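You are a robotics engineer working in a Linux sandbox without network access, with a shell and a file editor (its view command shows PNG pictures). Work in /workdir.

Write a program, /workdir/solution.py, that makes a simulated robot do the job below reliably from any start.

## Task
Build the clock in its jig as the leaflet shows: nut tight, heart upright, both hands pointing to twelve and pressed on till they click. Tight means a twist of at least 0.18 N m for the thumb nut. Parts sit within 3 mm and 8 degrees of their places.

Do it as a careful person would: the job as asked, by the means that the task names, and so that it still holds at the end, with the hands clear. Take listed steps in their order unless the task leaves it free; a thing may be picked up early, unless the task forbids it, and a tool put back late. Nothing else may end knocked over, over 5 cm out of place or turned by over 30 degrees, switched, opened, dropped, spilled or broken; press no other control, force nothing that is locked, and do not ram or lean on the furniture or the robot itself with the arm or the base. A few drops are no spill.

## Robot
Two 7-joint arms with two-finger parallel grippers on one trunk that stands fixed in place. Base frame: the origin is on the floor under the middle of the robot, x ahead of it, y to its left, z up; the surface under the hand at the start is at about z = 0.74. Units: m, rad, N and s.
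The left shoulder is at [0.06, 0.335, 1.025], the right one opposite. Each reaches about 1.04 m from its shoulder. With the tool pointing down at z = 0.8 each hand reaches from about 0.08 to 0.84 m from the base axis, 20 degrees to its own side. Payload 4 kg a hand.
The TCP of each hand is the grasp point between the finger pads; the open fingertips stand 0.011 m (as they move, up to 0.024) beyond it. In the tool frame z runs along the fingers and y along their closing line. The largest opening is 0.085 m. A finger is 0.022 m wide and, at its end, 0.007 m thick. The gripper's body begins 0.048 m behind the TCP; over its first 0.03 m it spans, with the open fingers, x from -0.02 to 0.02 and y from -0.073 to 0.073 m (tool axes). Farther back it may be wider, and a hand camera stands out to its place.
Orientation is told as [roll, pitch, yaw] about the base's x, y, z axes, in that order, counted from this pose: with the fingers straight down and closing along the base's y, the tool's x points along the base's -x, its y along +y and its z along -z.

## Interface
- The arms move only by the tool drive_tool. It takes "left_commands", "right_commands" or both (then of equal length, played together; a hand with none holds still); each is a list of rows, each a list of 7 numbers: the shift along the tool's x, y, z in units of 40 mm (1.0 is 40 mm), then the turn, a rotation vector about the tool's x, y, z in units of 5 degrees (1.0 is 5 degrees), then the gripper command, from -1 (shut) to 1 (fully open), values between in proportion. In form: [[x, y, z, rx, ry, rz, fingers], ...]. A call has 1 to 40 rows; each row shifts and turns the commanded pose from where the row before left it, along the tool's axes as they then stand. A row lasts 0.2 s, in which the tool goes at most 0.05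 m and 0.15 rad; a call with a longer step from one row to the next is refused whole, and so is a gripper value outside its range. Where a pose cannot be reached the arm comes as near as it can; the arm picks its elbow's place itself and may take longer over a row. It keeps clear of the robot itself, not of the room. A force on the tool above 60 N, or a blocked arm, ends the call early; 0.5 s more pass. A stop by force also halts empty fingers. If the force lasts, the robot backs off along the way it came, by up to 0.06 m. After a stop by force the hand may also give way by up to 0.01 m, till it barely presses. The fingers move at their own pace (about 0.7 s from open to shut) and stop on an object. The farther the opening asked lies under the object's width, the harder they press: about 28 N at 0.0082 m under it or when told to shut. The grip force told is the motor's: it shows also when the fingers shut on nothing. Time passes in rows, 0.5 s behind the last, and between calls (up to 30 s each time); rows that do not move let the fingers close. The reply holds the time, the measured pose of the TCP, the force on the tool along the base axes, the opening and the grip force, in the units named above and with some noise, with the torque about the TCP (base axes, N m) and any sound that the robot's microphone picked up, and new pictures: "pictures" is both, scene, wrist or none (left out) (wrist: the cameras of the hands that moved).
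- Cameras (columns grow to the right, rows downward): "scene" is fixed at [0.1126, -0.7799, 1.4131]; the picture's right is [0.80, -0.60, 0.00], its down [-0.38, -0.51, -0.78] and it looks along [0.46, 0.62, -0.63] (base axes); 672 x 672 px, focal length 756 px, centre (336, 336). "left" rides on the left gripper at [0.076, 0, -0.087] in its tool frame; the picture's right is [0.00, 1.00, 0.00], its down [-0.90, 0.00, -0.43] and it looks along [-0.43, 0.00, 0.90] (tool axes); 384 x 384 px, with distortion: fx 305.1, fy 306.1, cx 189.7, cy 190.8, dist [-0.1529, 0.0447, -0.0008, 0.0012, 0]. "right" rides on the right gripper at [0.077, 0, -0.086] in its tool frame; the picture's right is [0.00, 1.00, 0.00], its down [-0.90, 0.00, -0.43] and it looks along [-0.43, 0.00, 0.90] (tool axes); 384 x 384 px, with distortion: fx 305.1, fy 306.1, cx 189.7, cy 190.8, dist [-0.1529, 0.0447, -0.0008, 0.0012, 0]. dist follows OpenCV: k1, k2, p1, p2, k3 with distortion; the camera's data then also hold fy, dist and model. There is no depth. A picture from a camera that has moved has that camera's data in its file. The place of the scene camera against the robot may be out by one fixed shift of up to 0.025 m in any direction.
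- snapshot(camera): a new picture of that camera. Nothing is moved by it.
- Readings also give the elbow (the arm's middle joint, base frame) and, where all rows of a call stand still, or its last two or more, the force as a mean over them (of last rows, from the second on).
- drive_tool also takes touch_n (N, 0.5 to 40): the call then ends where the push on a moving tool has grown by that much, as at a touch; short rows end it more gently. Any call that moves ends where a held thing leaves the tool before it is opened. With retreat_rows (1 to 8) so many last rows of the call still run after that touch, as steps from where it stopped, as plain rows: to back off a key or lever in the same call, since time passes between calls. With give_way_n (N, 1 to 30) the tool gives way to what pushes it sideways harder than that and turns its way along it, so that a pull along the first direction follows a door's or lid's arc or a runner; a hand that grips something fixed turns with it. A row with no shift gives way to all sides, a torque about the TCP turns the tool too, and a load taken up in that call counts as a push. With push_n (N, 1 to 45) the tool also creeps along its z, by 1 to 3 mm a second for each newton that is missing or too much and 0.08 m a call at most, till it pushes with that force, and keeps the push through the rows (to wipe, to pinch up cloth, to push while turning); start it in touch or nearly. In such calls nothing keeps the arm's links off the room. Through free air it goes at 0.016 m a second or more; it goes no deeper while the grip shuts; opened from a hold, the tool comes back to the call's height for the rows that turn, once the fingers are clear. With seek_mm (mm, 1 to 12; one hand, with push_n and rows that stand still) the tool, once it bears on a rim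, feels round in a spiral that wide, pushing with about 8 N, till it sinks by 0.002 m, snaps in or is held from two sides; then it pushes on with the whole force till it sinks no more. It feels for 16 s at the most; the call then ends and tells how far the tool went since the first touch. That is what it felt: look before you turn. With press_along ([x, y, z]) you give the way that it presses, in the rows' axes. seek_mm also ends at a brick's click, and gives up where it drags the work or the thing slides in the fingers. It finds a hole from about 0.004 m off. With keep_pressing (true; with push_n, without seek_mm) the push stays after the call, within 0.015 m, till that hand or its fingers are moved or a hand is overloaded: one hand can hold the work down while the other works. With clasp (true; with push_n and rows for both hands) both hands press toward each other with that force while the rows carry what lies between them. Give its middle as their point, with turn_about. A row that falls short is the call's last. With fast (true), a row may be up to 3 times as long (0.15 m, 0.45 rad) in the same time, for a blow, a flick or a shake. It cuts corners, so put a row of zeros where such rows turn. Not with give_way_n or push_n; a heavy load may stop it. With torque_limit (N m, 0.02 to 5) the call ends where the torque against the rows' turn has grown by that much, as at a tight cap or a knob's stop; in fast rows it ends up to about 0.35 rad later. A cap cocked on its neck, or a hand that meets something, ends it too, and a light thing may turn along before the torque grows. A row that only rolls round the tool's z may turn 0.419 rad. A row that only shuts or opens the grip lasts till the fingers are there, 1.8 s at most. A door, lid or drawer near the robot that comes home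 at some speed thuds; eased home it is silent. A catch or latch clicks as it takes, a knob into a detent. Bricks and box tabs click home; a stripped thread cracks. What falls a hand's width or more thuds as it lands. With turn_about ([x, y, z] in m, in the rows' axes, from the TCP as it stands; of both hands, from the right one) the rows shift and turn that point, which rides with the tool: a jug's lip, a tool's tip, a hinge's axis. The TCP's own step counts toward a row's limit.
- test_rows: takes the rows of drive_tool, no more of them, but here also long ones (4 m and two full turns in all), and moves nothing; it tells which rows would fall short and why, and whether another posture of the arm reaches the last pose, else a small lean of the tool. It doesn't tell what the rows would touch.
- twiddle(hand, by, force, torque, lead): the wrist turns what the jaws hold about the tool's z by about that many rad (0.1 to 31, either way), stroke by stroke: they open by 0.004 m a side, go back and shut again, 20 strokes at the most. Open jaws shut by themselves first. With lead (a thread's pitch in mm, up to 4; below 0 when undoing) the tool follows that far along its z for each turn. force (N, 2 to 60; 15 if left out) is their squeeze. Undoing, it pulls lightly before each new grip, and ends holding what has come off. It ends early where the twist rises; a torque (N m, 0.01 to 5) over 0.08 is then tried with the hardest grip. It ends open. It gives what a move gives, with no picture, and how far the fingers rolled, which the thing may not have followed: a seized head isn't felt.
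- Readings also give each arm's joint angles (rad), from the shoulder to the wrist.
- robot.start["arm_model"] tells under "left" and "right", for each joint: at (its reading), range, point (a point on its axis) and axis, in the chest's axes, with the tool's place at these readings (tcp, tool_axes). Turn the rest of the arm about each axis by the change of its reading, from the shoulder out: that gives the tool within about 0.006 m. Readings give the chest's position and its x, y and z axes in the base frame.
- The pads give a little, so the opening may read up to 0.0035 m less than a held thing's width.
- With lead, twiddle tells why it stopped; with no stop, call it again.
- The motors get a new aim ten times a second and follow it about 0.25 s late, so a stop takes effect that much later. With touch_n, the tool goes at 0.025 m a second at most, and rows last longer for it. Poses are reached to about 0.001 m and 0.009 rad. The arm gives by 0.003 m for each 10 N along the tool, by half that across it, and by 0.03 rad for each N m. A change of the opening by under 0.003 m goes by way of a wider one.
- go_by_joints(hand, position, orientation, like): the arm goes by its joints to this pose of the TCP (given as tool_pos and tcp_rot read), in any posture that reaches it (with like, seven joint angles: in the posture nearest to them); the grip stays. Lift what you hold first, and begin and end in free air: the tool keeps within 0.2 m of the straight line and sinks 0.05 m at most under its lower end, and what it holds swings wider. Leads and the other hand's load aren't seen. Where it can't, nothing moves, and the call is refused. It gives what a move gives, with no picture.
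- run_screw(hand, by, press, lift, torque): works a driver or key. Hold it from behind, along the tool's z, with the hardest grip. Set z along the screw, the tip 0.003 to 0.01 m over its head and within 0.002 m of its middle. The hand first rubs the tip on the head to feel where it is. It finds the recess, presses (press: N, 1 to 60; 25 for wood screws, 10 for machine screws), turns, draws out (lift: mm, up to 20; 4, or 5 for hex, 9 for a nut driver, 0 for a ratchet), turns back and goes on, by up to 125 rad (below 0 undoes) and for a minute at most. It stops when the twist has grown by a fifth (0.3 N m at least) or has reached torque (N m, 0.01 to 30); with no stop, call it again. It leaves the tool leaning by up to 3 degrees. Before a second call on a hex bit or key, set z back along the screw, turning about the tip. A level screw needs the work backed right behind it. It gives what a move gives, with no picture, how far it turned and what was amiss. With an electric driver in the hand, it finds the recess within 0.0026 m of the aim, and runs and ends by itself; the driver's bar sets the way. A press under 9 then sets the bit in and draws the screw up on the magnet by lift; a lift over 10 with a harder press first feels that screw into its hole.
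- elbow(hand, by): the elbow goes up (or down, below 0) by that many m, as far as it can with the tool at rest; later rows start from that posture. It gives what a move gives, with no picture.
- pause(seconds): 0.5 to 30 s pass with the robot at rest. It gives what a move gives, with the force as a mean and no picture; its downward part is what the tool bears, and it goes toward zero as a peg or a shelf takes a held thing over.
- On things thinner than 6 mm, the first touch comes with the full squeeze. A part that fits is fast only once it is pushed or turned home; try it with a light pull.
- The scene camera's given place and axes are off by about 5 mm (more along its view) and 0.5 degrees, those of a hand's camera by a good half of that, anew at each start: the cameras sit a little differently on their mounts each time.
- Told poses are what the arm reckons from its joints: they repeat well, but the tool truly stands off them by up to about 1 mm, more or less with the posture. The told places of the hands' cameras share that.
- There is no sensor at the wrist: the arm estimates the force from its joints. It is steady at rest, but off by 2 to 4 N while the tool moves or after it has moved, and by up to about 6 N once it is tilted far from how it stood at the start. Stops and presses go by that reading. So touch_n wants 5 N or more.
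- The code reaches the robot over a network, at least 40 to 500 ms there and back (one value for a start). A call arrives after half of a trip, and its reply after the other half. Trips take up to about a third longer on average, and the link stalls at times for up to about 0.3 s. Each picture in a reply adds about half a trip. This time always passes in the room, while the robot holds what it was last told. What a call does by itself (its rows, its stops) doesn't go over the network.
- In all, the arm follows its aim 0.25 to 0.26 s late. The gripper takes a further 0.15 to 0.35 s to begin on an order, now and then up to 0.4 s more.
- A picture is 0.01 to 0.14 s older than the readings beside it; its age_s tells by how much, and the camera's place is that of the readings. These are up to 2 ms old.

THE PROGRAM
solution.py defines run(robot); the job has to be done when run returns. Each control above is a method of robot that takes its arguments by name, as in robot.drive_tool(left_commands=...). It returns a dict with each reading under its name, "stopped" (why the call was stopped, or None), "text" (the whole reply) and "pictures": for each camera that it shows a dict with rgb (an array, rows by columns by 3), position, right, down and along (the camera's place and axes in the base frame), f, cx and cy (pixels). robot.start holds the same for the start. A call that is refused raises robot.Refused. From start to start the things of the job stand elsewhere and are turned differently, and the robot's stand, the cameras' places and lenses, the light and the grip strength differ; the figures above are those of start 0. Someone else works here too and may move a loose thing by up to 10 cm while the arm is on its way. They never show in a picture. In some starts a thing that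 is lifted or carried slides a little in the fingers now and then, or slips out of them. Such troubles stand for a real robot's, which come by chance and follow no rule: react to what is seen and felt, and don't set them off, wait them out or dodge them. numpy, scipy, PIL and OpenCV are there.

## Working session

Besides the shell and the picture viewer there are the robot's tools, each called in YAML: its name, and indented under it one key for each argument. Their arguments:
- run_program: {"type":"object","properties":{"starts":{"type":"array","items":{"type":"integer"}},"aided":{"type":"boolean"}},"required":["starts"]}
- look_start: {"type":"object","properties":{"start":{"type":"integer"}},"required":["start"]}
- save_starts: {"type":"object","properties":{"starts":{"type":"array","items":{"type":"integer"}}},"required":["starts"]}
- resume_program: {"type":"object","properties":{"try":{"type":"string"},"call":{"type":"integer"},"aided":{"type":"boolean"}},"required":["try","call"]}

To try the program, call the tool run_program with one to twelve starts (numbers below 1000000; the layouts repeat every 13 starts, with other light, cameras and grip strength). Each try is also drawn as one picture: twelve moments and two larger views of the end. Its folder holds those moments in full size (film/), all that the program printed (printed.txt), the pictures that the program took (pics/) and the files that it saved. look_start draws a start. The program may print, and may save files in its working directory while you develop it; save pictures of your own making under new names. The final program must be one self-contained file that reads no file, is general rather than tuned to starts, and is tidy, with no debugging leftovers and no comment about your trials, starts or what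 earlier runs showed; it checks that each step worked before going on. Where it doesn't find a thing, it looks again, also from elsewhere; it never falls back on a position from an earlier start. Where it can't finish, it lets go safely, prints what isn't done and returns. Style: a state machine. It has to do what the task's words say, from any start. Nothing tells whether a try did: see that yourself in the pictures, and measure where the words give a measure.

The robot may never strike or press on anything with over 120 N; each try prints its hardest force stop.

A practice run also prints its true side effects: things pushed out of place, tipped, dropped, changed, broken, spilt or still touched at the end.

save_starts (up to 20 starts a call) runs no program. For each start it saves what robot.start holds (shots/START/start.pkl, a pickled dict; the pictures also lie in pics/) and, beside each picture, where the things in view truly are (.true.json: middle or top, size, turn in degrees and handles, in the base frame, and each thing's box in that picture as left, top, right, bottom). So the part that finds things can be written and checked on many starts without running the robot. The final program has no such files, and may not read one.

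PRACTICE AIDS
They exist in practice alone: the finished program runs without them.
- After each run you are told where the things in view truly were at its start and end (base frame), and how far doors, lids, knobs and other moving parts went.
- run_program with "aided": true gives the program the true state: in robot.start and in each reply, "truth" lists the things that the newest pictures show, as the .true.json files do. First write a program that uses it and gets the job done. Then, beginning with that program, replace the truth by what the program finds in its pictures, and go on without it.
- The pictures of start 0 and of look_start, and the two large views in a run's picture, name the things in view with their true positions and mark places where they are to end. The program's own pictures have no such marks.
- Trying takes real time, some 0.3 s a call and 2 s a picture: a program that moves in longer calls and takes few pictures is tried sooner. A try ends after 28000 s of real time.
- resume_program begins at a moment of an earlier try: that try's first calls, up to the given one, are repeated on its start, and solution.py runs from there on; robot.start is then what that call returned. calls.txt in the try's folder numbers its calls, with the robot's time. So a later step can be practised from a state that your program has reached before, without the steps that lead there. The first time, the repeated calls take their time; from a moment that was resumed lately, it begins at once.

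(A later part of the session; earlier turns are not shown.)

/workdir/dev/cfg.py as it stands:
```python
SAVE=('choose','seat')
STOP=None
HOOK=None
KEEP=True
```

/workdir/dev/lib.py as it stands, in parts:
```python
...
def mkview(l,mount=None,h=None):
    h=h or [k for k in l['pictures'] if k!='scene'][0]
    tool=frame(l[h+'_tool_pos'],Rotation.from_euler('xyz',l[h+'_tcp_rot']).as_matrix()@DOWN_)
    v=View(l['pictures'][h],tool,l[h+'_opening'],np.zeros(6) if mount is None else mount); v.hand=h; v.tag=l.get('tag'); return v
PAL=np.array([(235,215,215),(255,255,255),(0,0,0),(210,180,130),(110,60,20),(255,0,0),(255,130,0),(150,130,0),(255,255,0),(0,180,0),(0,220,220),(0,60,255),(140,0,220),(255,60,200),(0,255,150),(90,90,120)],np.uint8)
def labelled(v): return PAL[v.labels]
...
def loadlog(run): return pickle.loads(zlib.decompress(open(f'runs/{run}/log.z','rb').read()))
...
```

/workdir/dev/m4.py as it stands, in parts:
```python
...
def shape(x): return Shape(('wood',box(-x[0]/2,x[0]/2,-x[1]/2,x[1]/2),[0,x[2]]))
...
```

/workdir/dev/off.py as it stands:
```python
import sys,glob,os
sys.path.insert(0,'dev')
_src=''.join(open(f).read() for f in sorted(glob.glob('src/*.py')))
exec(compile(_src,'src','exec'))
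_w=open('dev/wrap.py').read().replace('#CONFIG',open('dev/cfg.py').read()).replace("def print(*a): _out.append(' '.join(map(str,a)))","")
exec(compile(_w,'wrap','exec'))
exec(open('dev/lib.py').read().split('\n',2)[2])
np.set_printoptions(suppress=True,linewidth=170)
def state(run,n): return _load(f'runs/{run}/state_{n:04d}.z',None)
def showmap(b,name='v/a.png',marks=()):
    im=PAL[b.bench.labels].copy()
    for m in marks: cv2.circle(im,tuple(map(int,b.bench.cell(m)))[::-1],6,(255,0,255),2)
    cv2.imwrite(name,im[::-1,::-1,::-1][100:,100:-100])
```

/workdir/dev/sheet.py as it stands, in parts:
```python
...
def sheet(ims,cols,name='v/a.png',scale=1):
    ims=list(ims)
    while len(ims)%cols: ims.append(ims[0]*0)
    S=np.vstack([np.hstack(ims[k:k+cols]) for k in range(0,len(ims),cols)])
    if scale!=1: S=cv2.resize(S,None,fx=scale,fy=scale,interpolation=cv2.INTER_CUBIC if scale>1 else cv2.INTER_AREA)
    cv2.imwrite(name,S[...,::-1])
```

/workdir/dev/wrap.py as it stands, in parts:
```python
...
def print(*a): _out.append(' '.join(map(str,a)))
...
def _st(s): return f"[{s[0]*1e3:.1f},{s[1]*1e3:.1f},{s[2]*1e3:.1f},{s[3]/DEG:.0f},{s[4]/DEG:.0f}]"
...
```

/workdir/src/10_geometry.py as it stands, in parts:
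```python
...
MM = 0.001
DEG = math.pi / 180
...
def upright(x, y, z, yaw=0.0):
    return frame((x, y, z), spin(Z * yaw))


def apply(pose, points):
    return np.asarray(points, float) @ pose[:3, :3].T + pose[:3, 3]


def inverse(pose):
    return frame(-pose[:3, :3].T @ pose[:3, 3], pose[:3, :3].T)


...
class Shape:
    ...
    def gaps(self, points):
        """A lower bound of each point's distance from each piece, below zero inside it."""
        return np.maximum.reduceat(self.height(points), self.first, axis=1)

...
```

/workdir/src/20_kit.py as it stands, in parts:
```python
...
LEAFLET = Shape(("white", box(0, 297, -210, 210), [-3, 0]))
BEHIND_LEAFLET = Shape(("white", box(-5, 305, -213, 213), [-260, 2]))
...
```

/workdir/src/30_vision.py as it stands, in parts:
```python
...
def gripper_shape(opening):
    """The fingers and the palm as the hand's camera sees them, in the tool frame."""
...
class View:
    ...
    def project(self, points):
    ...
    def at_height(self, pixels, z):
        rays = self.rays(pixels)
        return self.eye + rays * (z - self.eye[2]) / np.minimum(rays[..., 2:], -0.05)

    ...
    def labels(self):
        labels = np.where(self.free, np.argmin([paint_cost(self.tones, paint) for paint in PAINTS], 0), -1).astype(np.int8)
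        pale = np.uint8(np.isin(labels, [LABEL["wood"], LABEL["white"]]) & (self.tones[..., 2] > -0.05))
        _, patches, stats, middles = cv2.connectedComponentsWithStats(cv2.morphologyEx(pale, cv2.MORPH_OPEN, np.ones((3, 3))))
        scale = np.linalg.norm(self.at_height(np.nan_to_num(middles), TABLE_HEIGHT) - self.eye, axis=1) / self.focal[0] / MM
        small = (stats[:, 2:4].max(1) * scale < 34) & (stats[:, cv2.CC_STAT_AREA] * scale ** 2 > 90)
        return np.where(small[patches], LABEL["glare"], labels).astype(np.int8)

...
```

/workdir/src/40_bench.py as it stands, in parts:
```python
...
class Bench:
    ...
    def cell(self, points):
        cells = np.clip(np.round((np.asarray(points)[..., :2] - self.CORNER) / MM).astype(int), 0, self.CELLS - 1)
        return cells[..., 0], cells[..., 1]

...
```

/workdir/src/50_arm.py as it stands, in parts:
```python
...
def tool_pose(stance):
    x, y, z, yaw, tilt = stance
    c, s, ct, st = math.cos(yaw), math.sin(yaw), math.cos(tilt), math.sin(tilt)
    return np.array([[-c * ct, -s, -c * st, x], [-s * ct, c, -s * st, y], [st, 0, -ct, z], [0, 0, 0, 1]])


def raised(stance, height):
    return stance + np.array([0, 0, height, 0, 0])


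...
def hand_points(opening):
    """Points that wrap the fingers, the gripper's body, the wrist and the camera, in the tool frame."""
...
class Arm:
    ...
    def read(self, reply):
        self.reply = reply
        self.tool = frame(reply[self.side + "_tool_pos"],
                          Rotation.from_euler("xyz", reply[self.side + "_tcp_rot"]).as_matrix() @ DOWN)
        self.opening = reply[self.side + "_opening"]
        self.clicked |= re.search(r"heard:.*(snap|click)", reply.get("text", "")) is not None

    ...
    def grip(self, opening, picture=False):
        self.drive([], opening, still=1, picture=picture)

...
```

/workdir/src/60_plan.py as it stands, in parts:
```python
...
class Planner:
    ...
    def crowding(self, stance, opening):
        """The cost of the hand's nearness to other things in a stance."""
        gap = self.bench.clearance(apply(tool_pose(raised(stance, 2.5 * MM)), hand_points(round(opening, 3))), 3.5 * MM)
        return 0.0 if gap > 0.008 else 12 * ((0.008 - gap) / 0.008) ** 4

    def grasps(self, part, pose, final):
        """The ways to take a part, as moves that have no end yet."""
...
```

```bash
cd /workdir && python3 - <<'E'
exec(open('dev/off.py').read())
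b=state('021_start49',304)
print(b.bench.leaflet[:3,3], b.bench.leaflet[1,3]+0.21)
L=loadlog('021_start49')
ims=[]
for l in L:
    if l['n'] in (300,301,304,4,5):
        v=mkview(l,b.left.mount); im=v.rgb.astype(np.uint8).copy()
        for p in v.project(apply(b.bench.leaflet,LEAFLET.wire)):
            if 0<=p[0]<384 and 0<=p[1]<384: im[int(p[1]),int(p[0])]=(0,0,255)
        ims+= [im,labelled(v)]
i,j=b.bench.cell(np.array([0.857,0.094]))
m=PAL[b.bench.labels[i-96:i+96,j-96:j+96]][::-1,::-1]
ims.append(cv2.resize(m,(384,384),interpolation=0))
sheet(ims,4)
E
```

```text
[ 0.79568949 -0.14450016  0.73909995] 0.06549984408090528
```

View /workdir/v/a.png

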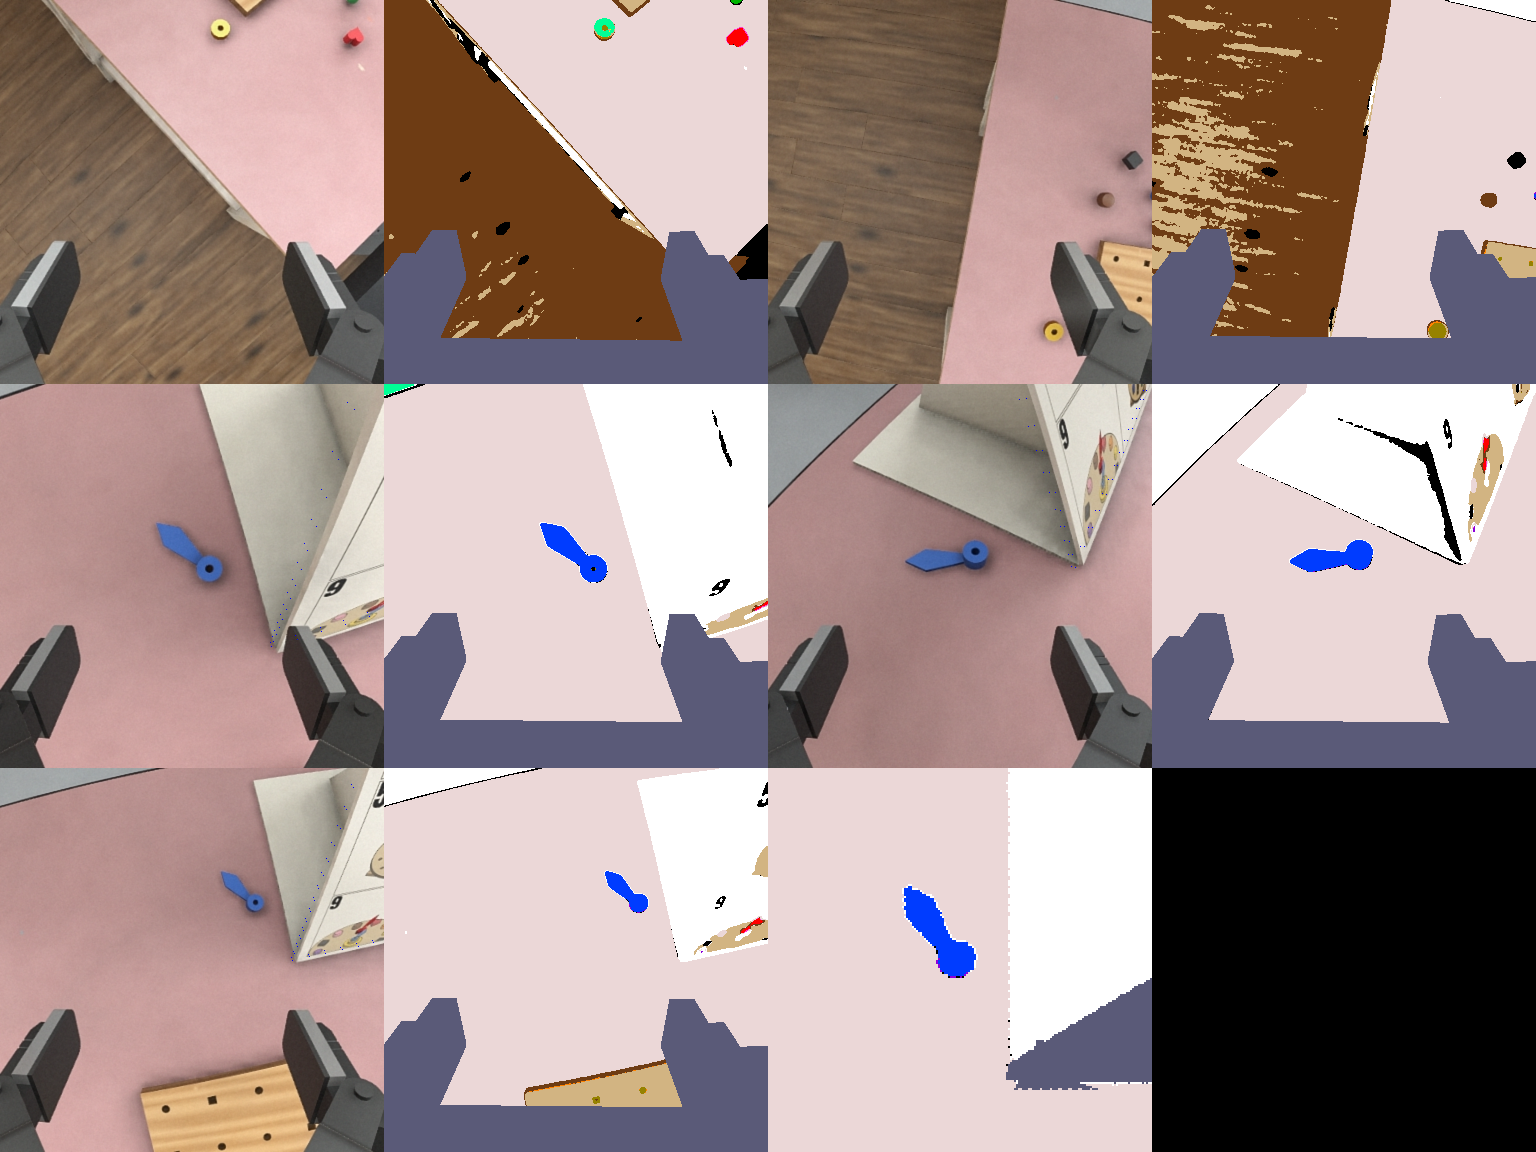

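```bash
cd /workdir && python3 - <<'E'
exec(open('dev/off.py').read())
b=state('021_start49',304)
L={l['n']:l for l in loadlog('021_start49')}
v={n:mkview(L[n],b.left.mount) for n in (300,301,304)}
print('base far corner',v[301].at_height([853-768,463-384],0.741),v[304].at_height([253,780-768],0.741))
print('foot',v[301].at_height([1083-768,565-384],0.74),v[304].at_height([296,961-768],0.74),v[300].at_height([277,652-384],0.74))
print('strut foot edge',v[301].at_height([921-768,404-384],0.742),v[301].at_height([1040-768,446-384],0.742),v[304].at_height([305,776-768],0.742))
ims=[cv2.resize(v[301].rgb.astype(np.uint8)[0:200,70:350],None,fx=3,fy=3,interpolation=cv2.INTER_CUBIC)]
cv2.imwrite('v/a.png',ims[0][...,::-1])
E
```

```text
base far corner [0.9838214  0.06689636 0.741     ] [0.98707035 0.06474986 0.741     ]
foot [0.79140774 0.06199525 0.74      ] [0.79351174 0.0620379  0.74      ] [0.79086261 0.06302877 0.74      ]
strut foot edge [ 0.97623328 -0.02186346  0.742     ] [ 0.85985191 -0.02483619  0.742     ] [0.98291064 0.00814309 0.742     ]
```

View /workdir/v/a.png

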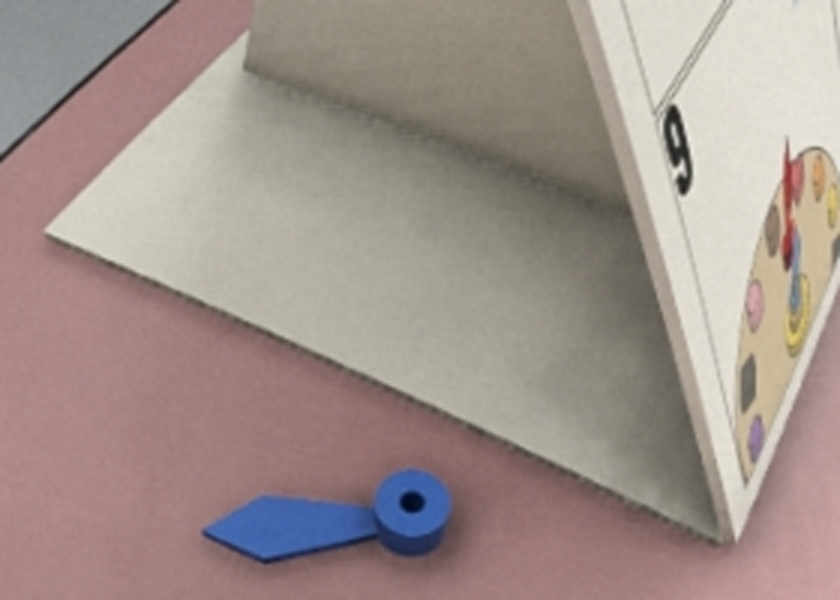

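```bash
cd /workdir && cat > dev/cand.py <<'E'
exec(open('dev/off.py').read())
b=state('021_start49',304)
part=b.steps[15]; pose=upright(0.8573,0.0937,0.74,33.6*DEG)
b.bench.labels[:]=0; b.bench.distances=None
rows=[]
for m in b.planner.grasps(part,pose,False):
    if m.cost>25: continue
    op=m.width+5*MM
    pts=apply(tool_pose(raised(m.grasp,2.5*MM)),hand_points(round(op,3)))
    g=BEHIND_LEAFLET.gaps(apply(inverse(b.bench.leaflet),pts)).min(1); k=g.argmin()
    sg=[gripper_shape(round(o,3)).gaps(apply(m.hold,part.shape.wire)).min()*1e3 for o in (op,m.width+3*MM)]
    if g[k]>-0.002: rows.append((m.cost+b.planner.crowding(m.grasp,op),m.cost,m.arm.side,m.grip.angle,m.grip.band,_st(m.grasp),round(g[k]*1e3+3,1),np.round(hand_points(round(op,3))[k]*1e3),np.round(sg,1),m.put_tilt/DEG))
rows.sort(key=lambda r:r[0])
for r in rows[:22]: print(f'{r[0]:.1f} {r[1]:.1f}',*r[2:])
E
python3 dev/cand.py
```

```text
38.3 8.5 left 0 (3, 10) [853.3,99.7,770.7,304,-35] 5.0 [-11. -18.  24.] [1.9 1.6] -35.00000000000001
42.3 12.5 left 0 (3, 10) [853.3,99.7,770.7,304,-35] 5.0 [-11. -18.  24.] [1.9 1.6] 54.999999999999986
114.8 7.3 left 0 (3, 10) [854.1,98.5,770.9,124,32] 1.2 [ 97.  -8. -73.] [1.9 1.6] 31.999999999999993
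```

```bash
cd /workdir && sed -e 's/^b=state.*/_s=open("src\/60_plan.py").read().replace("(0, -3, 3, -6, 6, -8, 8)","(0,-3,3,-6,6,-8,8,-10,10)").replace("[-35, -25,","[-45,-40,-35,-30, -25,"); exec(_s); b=state("021_start49",304); b.planner=Planner(b.arms,b.bench); b.steps[15].grips+=[Grip(a,(3,10),seats=False) for a in (6,174,162,18)]/' dev/cand.py > /tmp/c2.py && python3 /tmp/c2.py
```

```text
9.6 8.4 left 168 (3, 10) [851.6,108.1,764.8,112,65] 11.1 [11. 18. 24.] [1.2 1.2] 65.0
10.8 9.7 left 162 (3, 10) [853.1,108.7,764.8,106,65] 12.5 [11. 18. 24.] [1.8 1.8] 65.0
11.0 9.0 left 174 (3, 10) [850.1,107.5,764.8,118,65] 9.9 [11. 18. 24.] [1.3 1.3] 65.0
11.1 9.4 left 162 (3, 10) [853.9,105.7,767.5,106,55] 10.1 [11. 18. 24.] [1.5 1.5] 54.999999999999986
12.7 8.1 left 168 (3, 10) [852.7,105.3,767.5,112,55] 8.7 [11. 18. 24.] [0.8 0.8] 54.999999999999986
13.6 12.4 left 168 (3, 10) [851.6,108.1,764.8,112,65] 11.1 [11. 18. 24.] [1.2 1.2] -24.999999999999996
14.8 13.7 left 162 (3, 10) [853.1,108.7,764.8,106,65] 12.5 [11. 18. 24.] [1.8 1.8] -24.999999999999996
15.0 13.0 left 174 (3, 10) [850.1,107.5,764.8,118,65] 9.9 [11. 18. 24.] [1.3 1.3] -24.999999999999996
15.1 13.4 left 162 (3, 10) [853.9,105.7,767.5,106,55] 10.1 [11. 18. 24.] [1.5 1.5] -35.00000000000001
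16.7 12.1 left 168 (3, 10) [852.7,105.3,767.5,112,55] 8.7 [11. 18. 24.] [0.8 0.8] -35.00000000000001
16.9 8.1 left 174 (3, 10) [851.5,104.8,767.5,118,55] 7.6 [11. 18. 24.] [2.  1.8] 54.999999999999986
20.9 12.1 left 174 (3, 10) [851.5,104.8,767.5,118,55] 7.6 [11. 18. 24.] [2.  1.8] -35.00000000000001
22.2 8.3 left 0 (3, 10) [850.4,104.1,767.5,124,55] 6.7 [11. 18. 24.] [2.7 1.7] 54.999999999999986
24.0 8.3 left 168 (3, 10) [854.1,101.9,769.5,112,45] 6.4 [11. 18. 24.] [1.2 1.3] 45.0
24.6 9.0 left 168 (3, 10) [854.1,101.9,769.5,292,-45] 6.4 [-11. -18.  24.] [1.2 1.3] -45.0
26.2 12.3 left 0 (3, 10) [850.4,104.1,767.5,124,55] 6.7 [11. 18. 24.] [2.7 1.7] -35.00000000000001
28.0 12.3 left 168 (3, 10) [854.1,101.9,769.5,112,45] 6.4 [11. 18. 24.] [1.2 1.3] -45.0
28.2 9.2 left 6 (3, 10) [849.3,103.3,767.5,130,55] 6.0 [11. 18. 24.] [2.8 1.8] 54.999999999999986
28.6 13.0 left 168 (3, 10) [854.1,101.9,769.5,292,-45] 6.4 [-11. -18.  24.] [1.2 1.3] 45.0
29.6 8.1 left 174 (3, 10) [854.0,100.1,770.7,298,-35] 5.7 [-11. -18.  24.] [2.8 1.8] -35.00000000000001
32.2 13.2 left 6 (3, 10) [849.3,103.3,767.5,130,55] 6.0 [11. 18. 24.] [2.8 1.8] -35.00000000000001
32.6 8.0 left 174 (3, 10) [853.2,101.5,769.5,118,45] 5.4 [11. 18. 24.] [2.3 1.8] 45.0
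```

```bash
cd /workdir && grep -n -B8 -A12 "stopped on its way" runs/021_start56/debug.txt | cut -c1-190; grep -n -B16 -A14 "teal peg at 5 is not seen" runs/021_start56/debug.txt | cut -c1-190
```

```text
126-   #143 t691.6 drive_tool {'push_n': 8} [ 614.2 -253.1  810.3] F [-2.4, 0.5, 6.7] op 0.0181 
127-   #144 t696.2 drive_tool {'push_n': 10, 'seek_mm': 4} [ 611.2 -252.9  802.5] F [0.4, -0.3, 3.7] op 0.0181 the left tool went since the first touch: [-0.0031, 0.0004, -0.0078] | stopped 
128-   #145 t697.7 drive_tool {'push_n': 8} [ 611.3 -253.   802.4] F [-1.2, 1.2, 7.5] op 0.0181 
129-   opening 18.1 tool-put [-2.1 -0.  -0.9]
130-#145 t697.7 check square peg at 3 (974)
131-   #147 fit DIAL (615.1,-179.5,765.9 yaw-0.8 lean0.0) ag 0.70 d[ 0.  -0.3 -0.1] w[0. 0. 0.]
132-   #147 fit SQUARE (612.2,-259.5,766.7 yaw-0.9 lean0.0) ag 1.00 d[-1.7  0.1 -0.7] w[ 0.  0. -0.]
133-#147 t701.7 locate square peg at 6 (983)
134:LOCATE square peg at 6: the left arm stopped on its way: None
135-#148 t707.2 recover square peg at 6 (993)
136-   #152 t714.7 go_by_joints {'hand': 'left', 'position': [0.5205105966187528, 0.21018965835079007, 1.08], 'like': [-0.2617993877991494, 0.1, 0.0, 1.9, 0.0, 0.3, 0.0], 'orientation': [0.0
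137-RECOVER square peg at 6: the left arm finds no way
138-#153 t717.6 recover square peg at 6 (1012)
139-#156 t722.0 locate square peg at 6 (1023)
140-   #159 search square peg at 6 (397.8,197.1,740.0 yaw44.7 lean0.0) iou 0.88 ag 0.91 paint True 0.6s
141-#159 t732.6 plan square peg at 6 (1041)
142-   cost 0.01 right grasp[397.8,197.1,774.3,-135,0] put[535.1,-178.4,801.6,-181,0] w17.7 op26.7 final True 0.1s
143-#159 t732.6 grasp square peg at 6 (1041)
144-   #160 fit SQUARE (397.7,197.3,740.0 yaw44.3 lean0.0) ag 0.97 d[-0.1  0.2 -0. ] w[-0.   0.  -0.4]
145-   #162 fit SQUARE (399.0,196.4,740.2 yaw45.7 lean0.1) ag 0.98 d[ 0.9 -0.5  0. ] w[0.  0.  0.9]
146-   opening 18.1 tool-put 
201-   #203 fit teal (757.5,-21.5,740.0 yaw4.9 lean0.0) ag 0.89 d[-0.4  0.4  0. ] w[0. 0. 0.]
202-   #205 fit teal (758.3,-22.4,739.9 yaw4.9 lean0.1) ag 0.93 d[ 0.8 -0.9  0. ] w[0. 0. 0.]
203-   opening 20.0 tool-put 
204-#206 t878.6 align teal peg at 5 (1406)
205-   #207 hold d[ 0.8 -0.2  0.2] w[ 0.   0.1 -0. ] lean 0 ag 0.90 0.5s 
206-   #207 fit DIAL (613.6,-181.2,765.9 yaw-0.0 lean0.0) ag 0.96 d[-0.4  1.2  0. ] w[0. 0. 0.]
207-#208 t884.7 seat teal peg at 5 (1429)
208-   #209 t892.8 drive_tool {'touch_n': 6} [ 536.8 -221.4  811. ] F [-1.2, -1.3, 0.6] op 0.02 stopped in row 35 (right): TOUCH
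209-   #210 t894.8 drive_tool {'touch_n': 6} [ 539.7 -221.2  810.1] F [1.7, -0.4, -0.6] op 0.02 stopped in row 7 (right): TOUCH
210-   #211 t896.2 drive_tool {'push_n': 8} [ 539.3 -221.4  809.9] F [-0.2, -0.8, 8.5] op 0.02 
211-   #212 t902.2 drive_tool {'push_n': 10, 'seek_mm': 4} [ 543.7 -220.   805. ] F [1.1, -1.5, 0.3] op 0.0196 the right tool went since the first touch: [0.0041, 0.0009, -0.0049] | stopped 
212-   #213 t903.7 drive_tool {'push_n': 8} [ 543.6 -220.   804.5] F [-1.5, -2.6, 7.8] op 0.0196 
213-   opening 19.6 tool-put [4.9 1.2 0.5]
214-#213 t903.7 check teal peg at 5 (1477)
215-   #215 fit DIAL (613.7,-181.4,766.0 yaw-0.3 lean0.0) ag 0.93 d[ 0.  -0.2  0.1] w[ 0.   0.  -0.3]
216-   #215 fit teal (544.4,-221.2,767.3 yaw-0.3 lean0.0) ag 0.26 d[ 0.2 -0.1 -0.2] w[0. 0. 0.]
217:the teal peg at 5 is not seen to be in its place
218-#215 t907.4 locate teal peg at 5 (1483)
219-   #217 fit DIAL (613.6,-181.3,765.8 yaw-0.3 lean0.0) ag 0.94 d[-0.1  0.  -0.2] w[ 0.  0. -0.]
220-   #217 fit teal (546.4,-221.1,763.3 yaw-0.3 lean0.0) ag 0.44 d[ 2.2 -0.1 -4. ] w[0. 0. 0.]
221-   #217 search teal peg at 5 (543.0,-220.9,768.8 yaw12.1 lean27.1) iou 0.93 ag 0.78 paint True 0.7s
222-#217 t911.5 plan teal peg at 5 (1490)
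223-   cost 0.53 right grasp[554.2,-219.3,803.8,-172,-12] put[538.4,-222.0,803.6,-169,15] w19.8 op28.8 final True 0.1s
224-#217 t911.5 grasp teal peg at 5 (1490)
225-   #218 fit teal (540.2,-221.3,768.9 yaw12.1 lean27.1) ag 0.45 d[-2.8 -0.5  0.1] w[0. 0. 0.]
226-   #220 fit teal (538.5,-221.3,768.9 yaw12.1 lean26.4) ag 0.52 d[-1.6 -0.5  0. ] w[0. 0. 0.]
227-   opening 20.0 tool-put 
228-#221 t921.5 align teal peg at 5 (1504)
229-   #222 hold d[2.3 0.8 3.6] w[ -0.  -62.5   0.2] lean 62 ag 0.90 0.5s 
230-   #222 fit DIAL (613.7,-181.4,766.1 yaw0.1 lean0.0) ag 0.97 d[ 0.1 -0.   0.3] w[0.  0.  0.5]
231-ALIGN teal peg at 5: it cannot be seated as it lies in the fingers now
```

```bash
cd /workdir && for r in runs/021_*; do echo "== $r: $(grep -E '^[A-Za-z]' $r/debug.txt | sort | uniq -c | sed 's/  */ /g' | tr '\n' ';' | cut -c1-600)"; done; grep -h "seek_mm" runs/021_*/debug.txt | grep -v "op 0.04\|op 0.037" | sed 's/.*F //' | cut -c1-200
```

```text
== runs/021_start45:  1 Not done: fit the hour hand, fit the minute hand; 7 SEAT dial: it does not go into its seat; 1 the hour hand is not seen to be in its place; 1 the minute hand is not seen to be in its place; 1 the movement is no longer where it was;
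== runs/021_start46:  1 The clock is built.;
== runs/021_start47:  1 The clock is built.;
== runs/021_start48:  1 The clock is built.; 1 the dial is no longer where it was;
== runs/021_start49:  1 ALIGN thumb nut: it slipped out of the fingers; 1 GRASP yellow peg at 2: the fingers closed to 0 mm on it; 1 Not done: fit the hour hand, fit the minute hand; 15 PLAN hour hand: there is no way to take it;
== runs/021_start50:  1 The clock is built.; 1 the orange peg at 1 is no longer where it was;
== runs/021_start51:  1 The clock is built.;
== runs/021_start52:  1 The clock is built.;
== runs/021_start53:  1 The clock is built.;
== runs/021_start54:  1 ALIGN square peg at 9: it slipped out of the fingers; 1 GRASP dial: it slipped out of the fingers; 1 The clock is built.;
== runs/021_start56:  1 ALIGN movement: it slipped out of the fingers; 1 ALIGN teal peg at 5: it cannot be seated as it lies in the fingers now; 1 LOCATE square peg at 6: the left arm stopped on its way: None; 1 RECOVER square peg at 6: the left arm finds no way; 1 The clock is built.; 1 the teal peg at 5 is not seen to be in its place; 1 the thumb nut is no longer where it was;
== runs/021_start57:  1 The clock is built.; 1 the square peg at 3 is no longer where it was;
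[0.4, 0.9, 1.6] op 0.0394 the right tool went since the first touch: [0.0015, -0.0001, -0.0256] | stopped in row 4 (right): it sank and bears again, or is held from two sides
[1.1, 0.2, 1.4] op 0.0398 the right tool went since the first touch: [-0.0035, 0.0035, -0.012] | stopped in row 4 (right): it sank and bears again, or is held from two sides
[0.9, 1.8, 3.5] op 0.0179 the right tool went since the first touch: [0.0009, 0.0001, -0.0072] | stopped in row 4 (right): it sank and bears again, or is held from two sides
[1.6, 0.8, 2.8] op 0.0195 the right tool went since the first touch: [-0.0003, 0.0026, -0.008] | stopped in row 4 (right): it sank and bears again, or is held from two sides
[10.0, 1.1, 6.8] op 0.0232 the right tool went since the first touch: [-0.0041, -0.0013, -0.0047]
[-0.3, 0.7, 1.7] op 0.0179 the right tool went since the first touch: [-0.0046, 0.0, -0.0077] | stopped in row 4 (right): it sank and bears again, or is held from two sides
[1.3, -0.4, 1.5] op 0.0196 the left tool went since the first touch: [0.0003, -0.0022, -0.0078] | stopped in row 4 (left): it sank and bears again, or is held from two sides
[4.2, 4.8, 8.7] op 0.0232 the right tool went since the first touch: [-0.0031, -0.0009, -0.0047]
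[0.8, 1.4, 2.1] op 0.0179 the right tool went since the first touch: [-0.0038, -0.0017, -0.0074] | stopped in row 4 (right): it sank and bears again, or is held from two sides
[1.2, -0.6, -0.9] op 0.0181 the right tool went since the first touch: [-0.0006, -0.0003, -0.0077] | stopped in row 4 (right): it sank and bears again, or is held from two sides
[-1.5, -1.6, 2.0] op 0.018 the right tool went since the first touch: [-0.0001, 0.0, -0.0077] | stopped in row 4 (right): it sank and bears again, or is held from two sides
[-1.3, -0.7, -0.2] op 0.0213 the right tool went since the first touch: [0.0005, -0.0035, -0.0077] | stopped in row 4 (right): it sank and bears again, or is held from two sides
[0.9, 0.9, 0.3] op 0.0179 the right tool went since the first touch: [-0.0032, -0.0011, -0.0075] | stopped in row 4 (right): it sank and bears again, or is held from two sides
[0.6, 0.7, 0.6] op 0.0195 the right tool went since the first touch: [-0.003, -0.0016, -0.008] | stopped in row 4 (right): it sank and bears again, or is held from two sides
[-0.9, -0.2, 2.0] op 0.0204 the right tool went since the first touch: [0.0008, -0.0008, -0.0077] | stopped in row 4 (right): it sank and bears again, or is held from two sides
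[0.4, -0.3, 3.7] op 0.0181 the left tool went since the first touch: [-0.0031, 0.0004, -0.0078] | stopped in row 4 (left): it sank and bears again, or is held from two sides
[1.6, 1.0, 0.0] op 0.0181 the right tool went since the first touch: [-0.0011, -0.0026, -0.0079] | stopped in row 4 (right): it sank and bears again, or is held from two sides
[1.1, -1.5, 0.3] op 0.0196 the right tool went since the first touch: [0.0041, 0.0009, -0.0049] | stopped in row 4 (right): it sank and bears again, or is held from two sides
[1.8, -0.6, 0.1] op 0.02 the right tool went since the first touch: [-0.0024, -0.0017, -0.0085] | stopped in row 4 (right): it sank and bears again, or is held from two sides
[-1.2, 0.7, 2.5] op 0.0181 the right tool went since the first touch: [-0.003, -0.0008, -0.0075] | stopped in row 4 (right): it sank and bears again, or is held from two sides
[-1.7, -0.6, 1.1] op 0.02 the right tool went since the first touch: [-0.0032, 0.0, -0.0076] | stopped in row 4 (right): it sank and bears again, or is held from two sides
```

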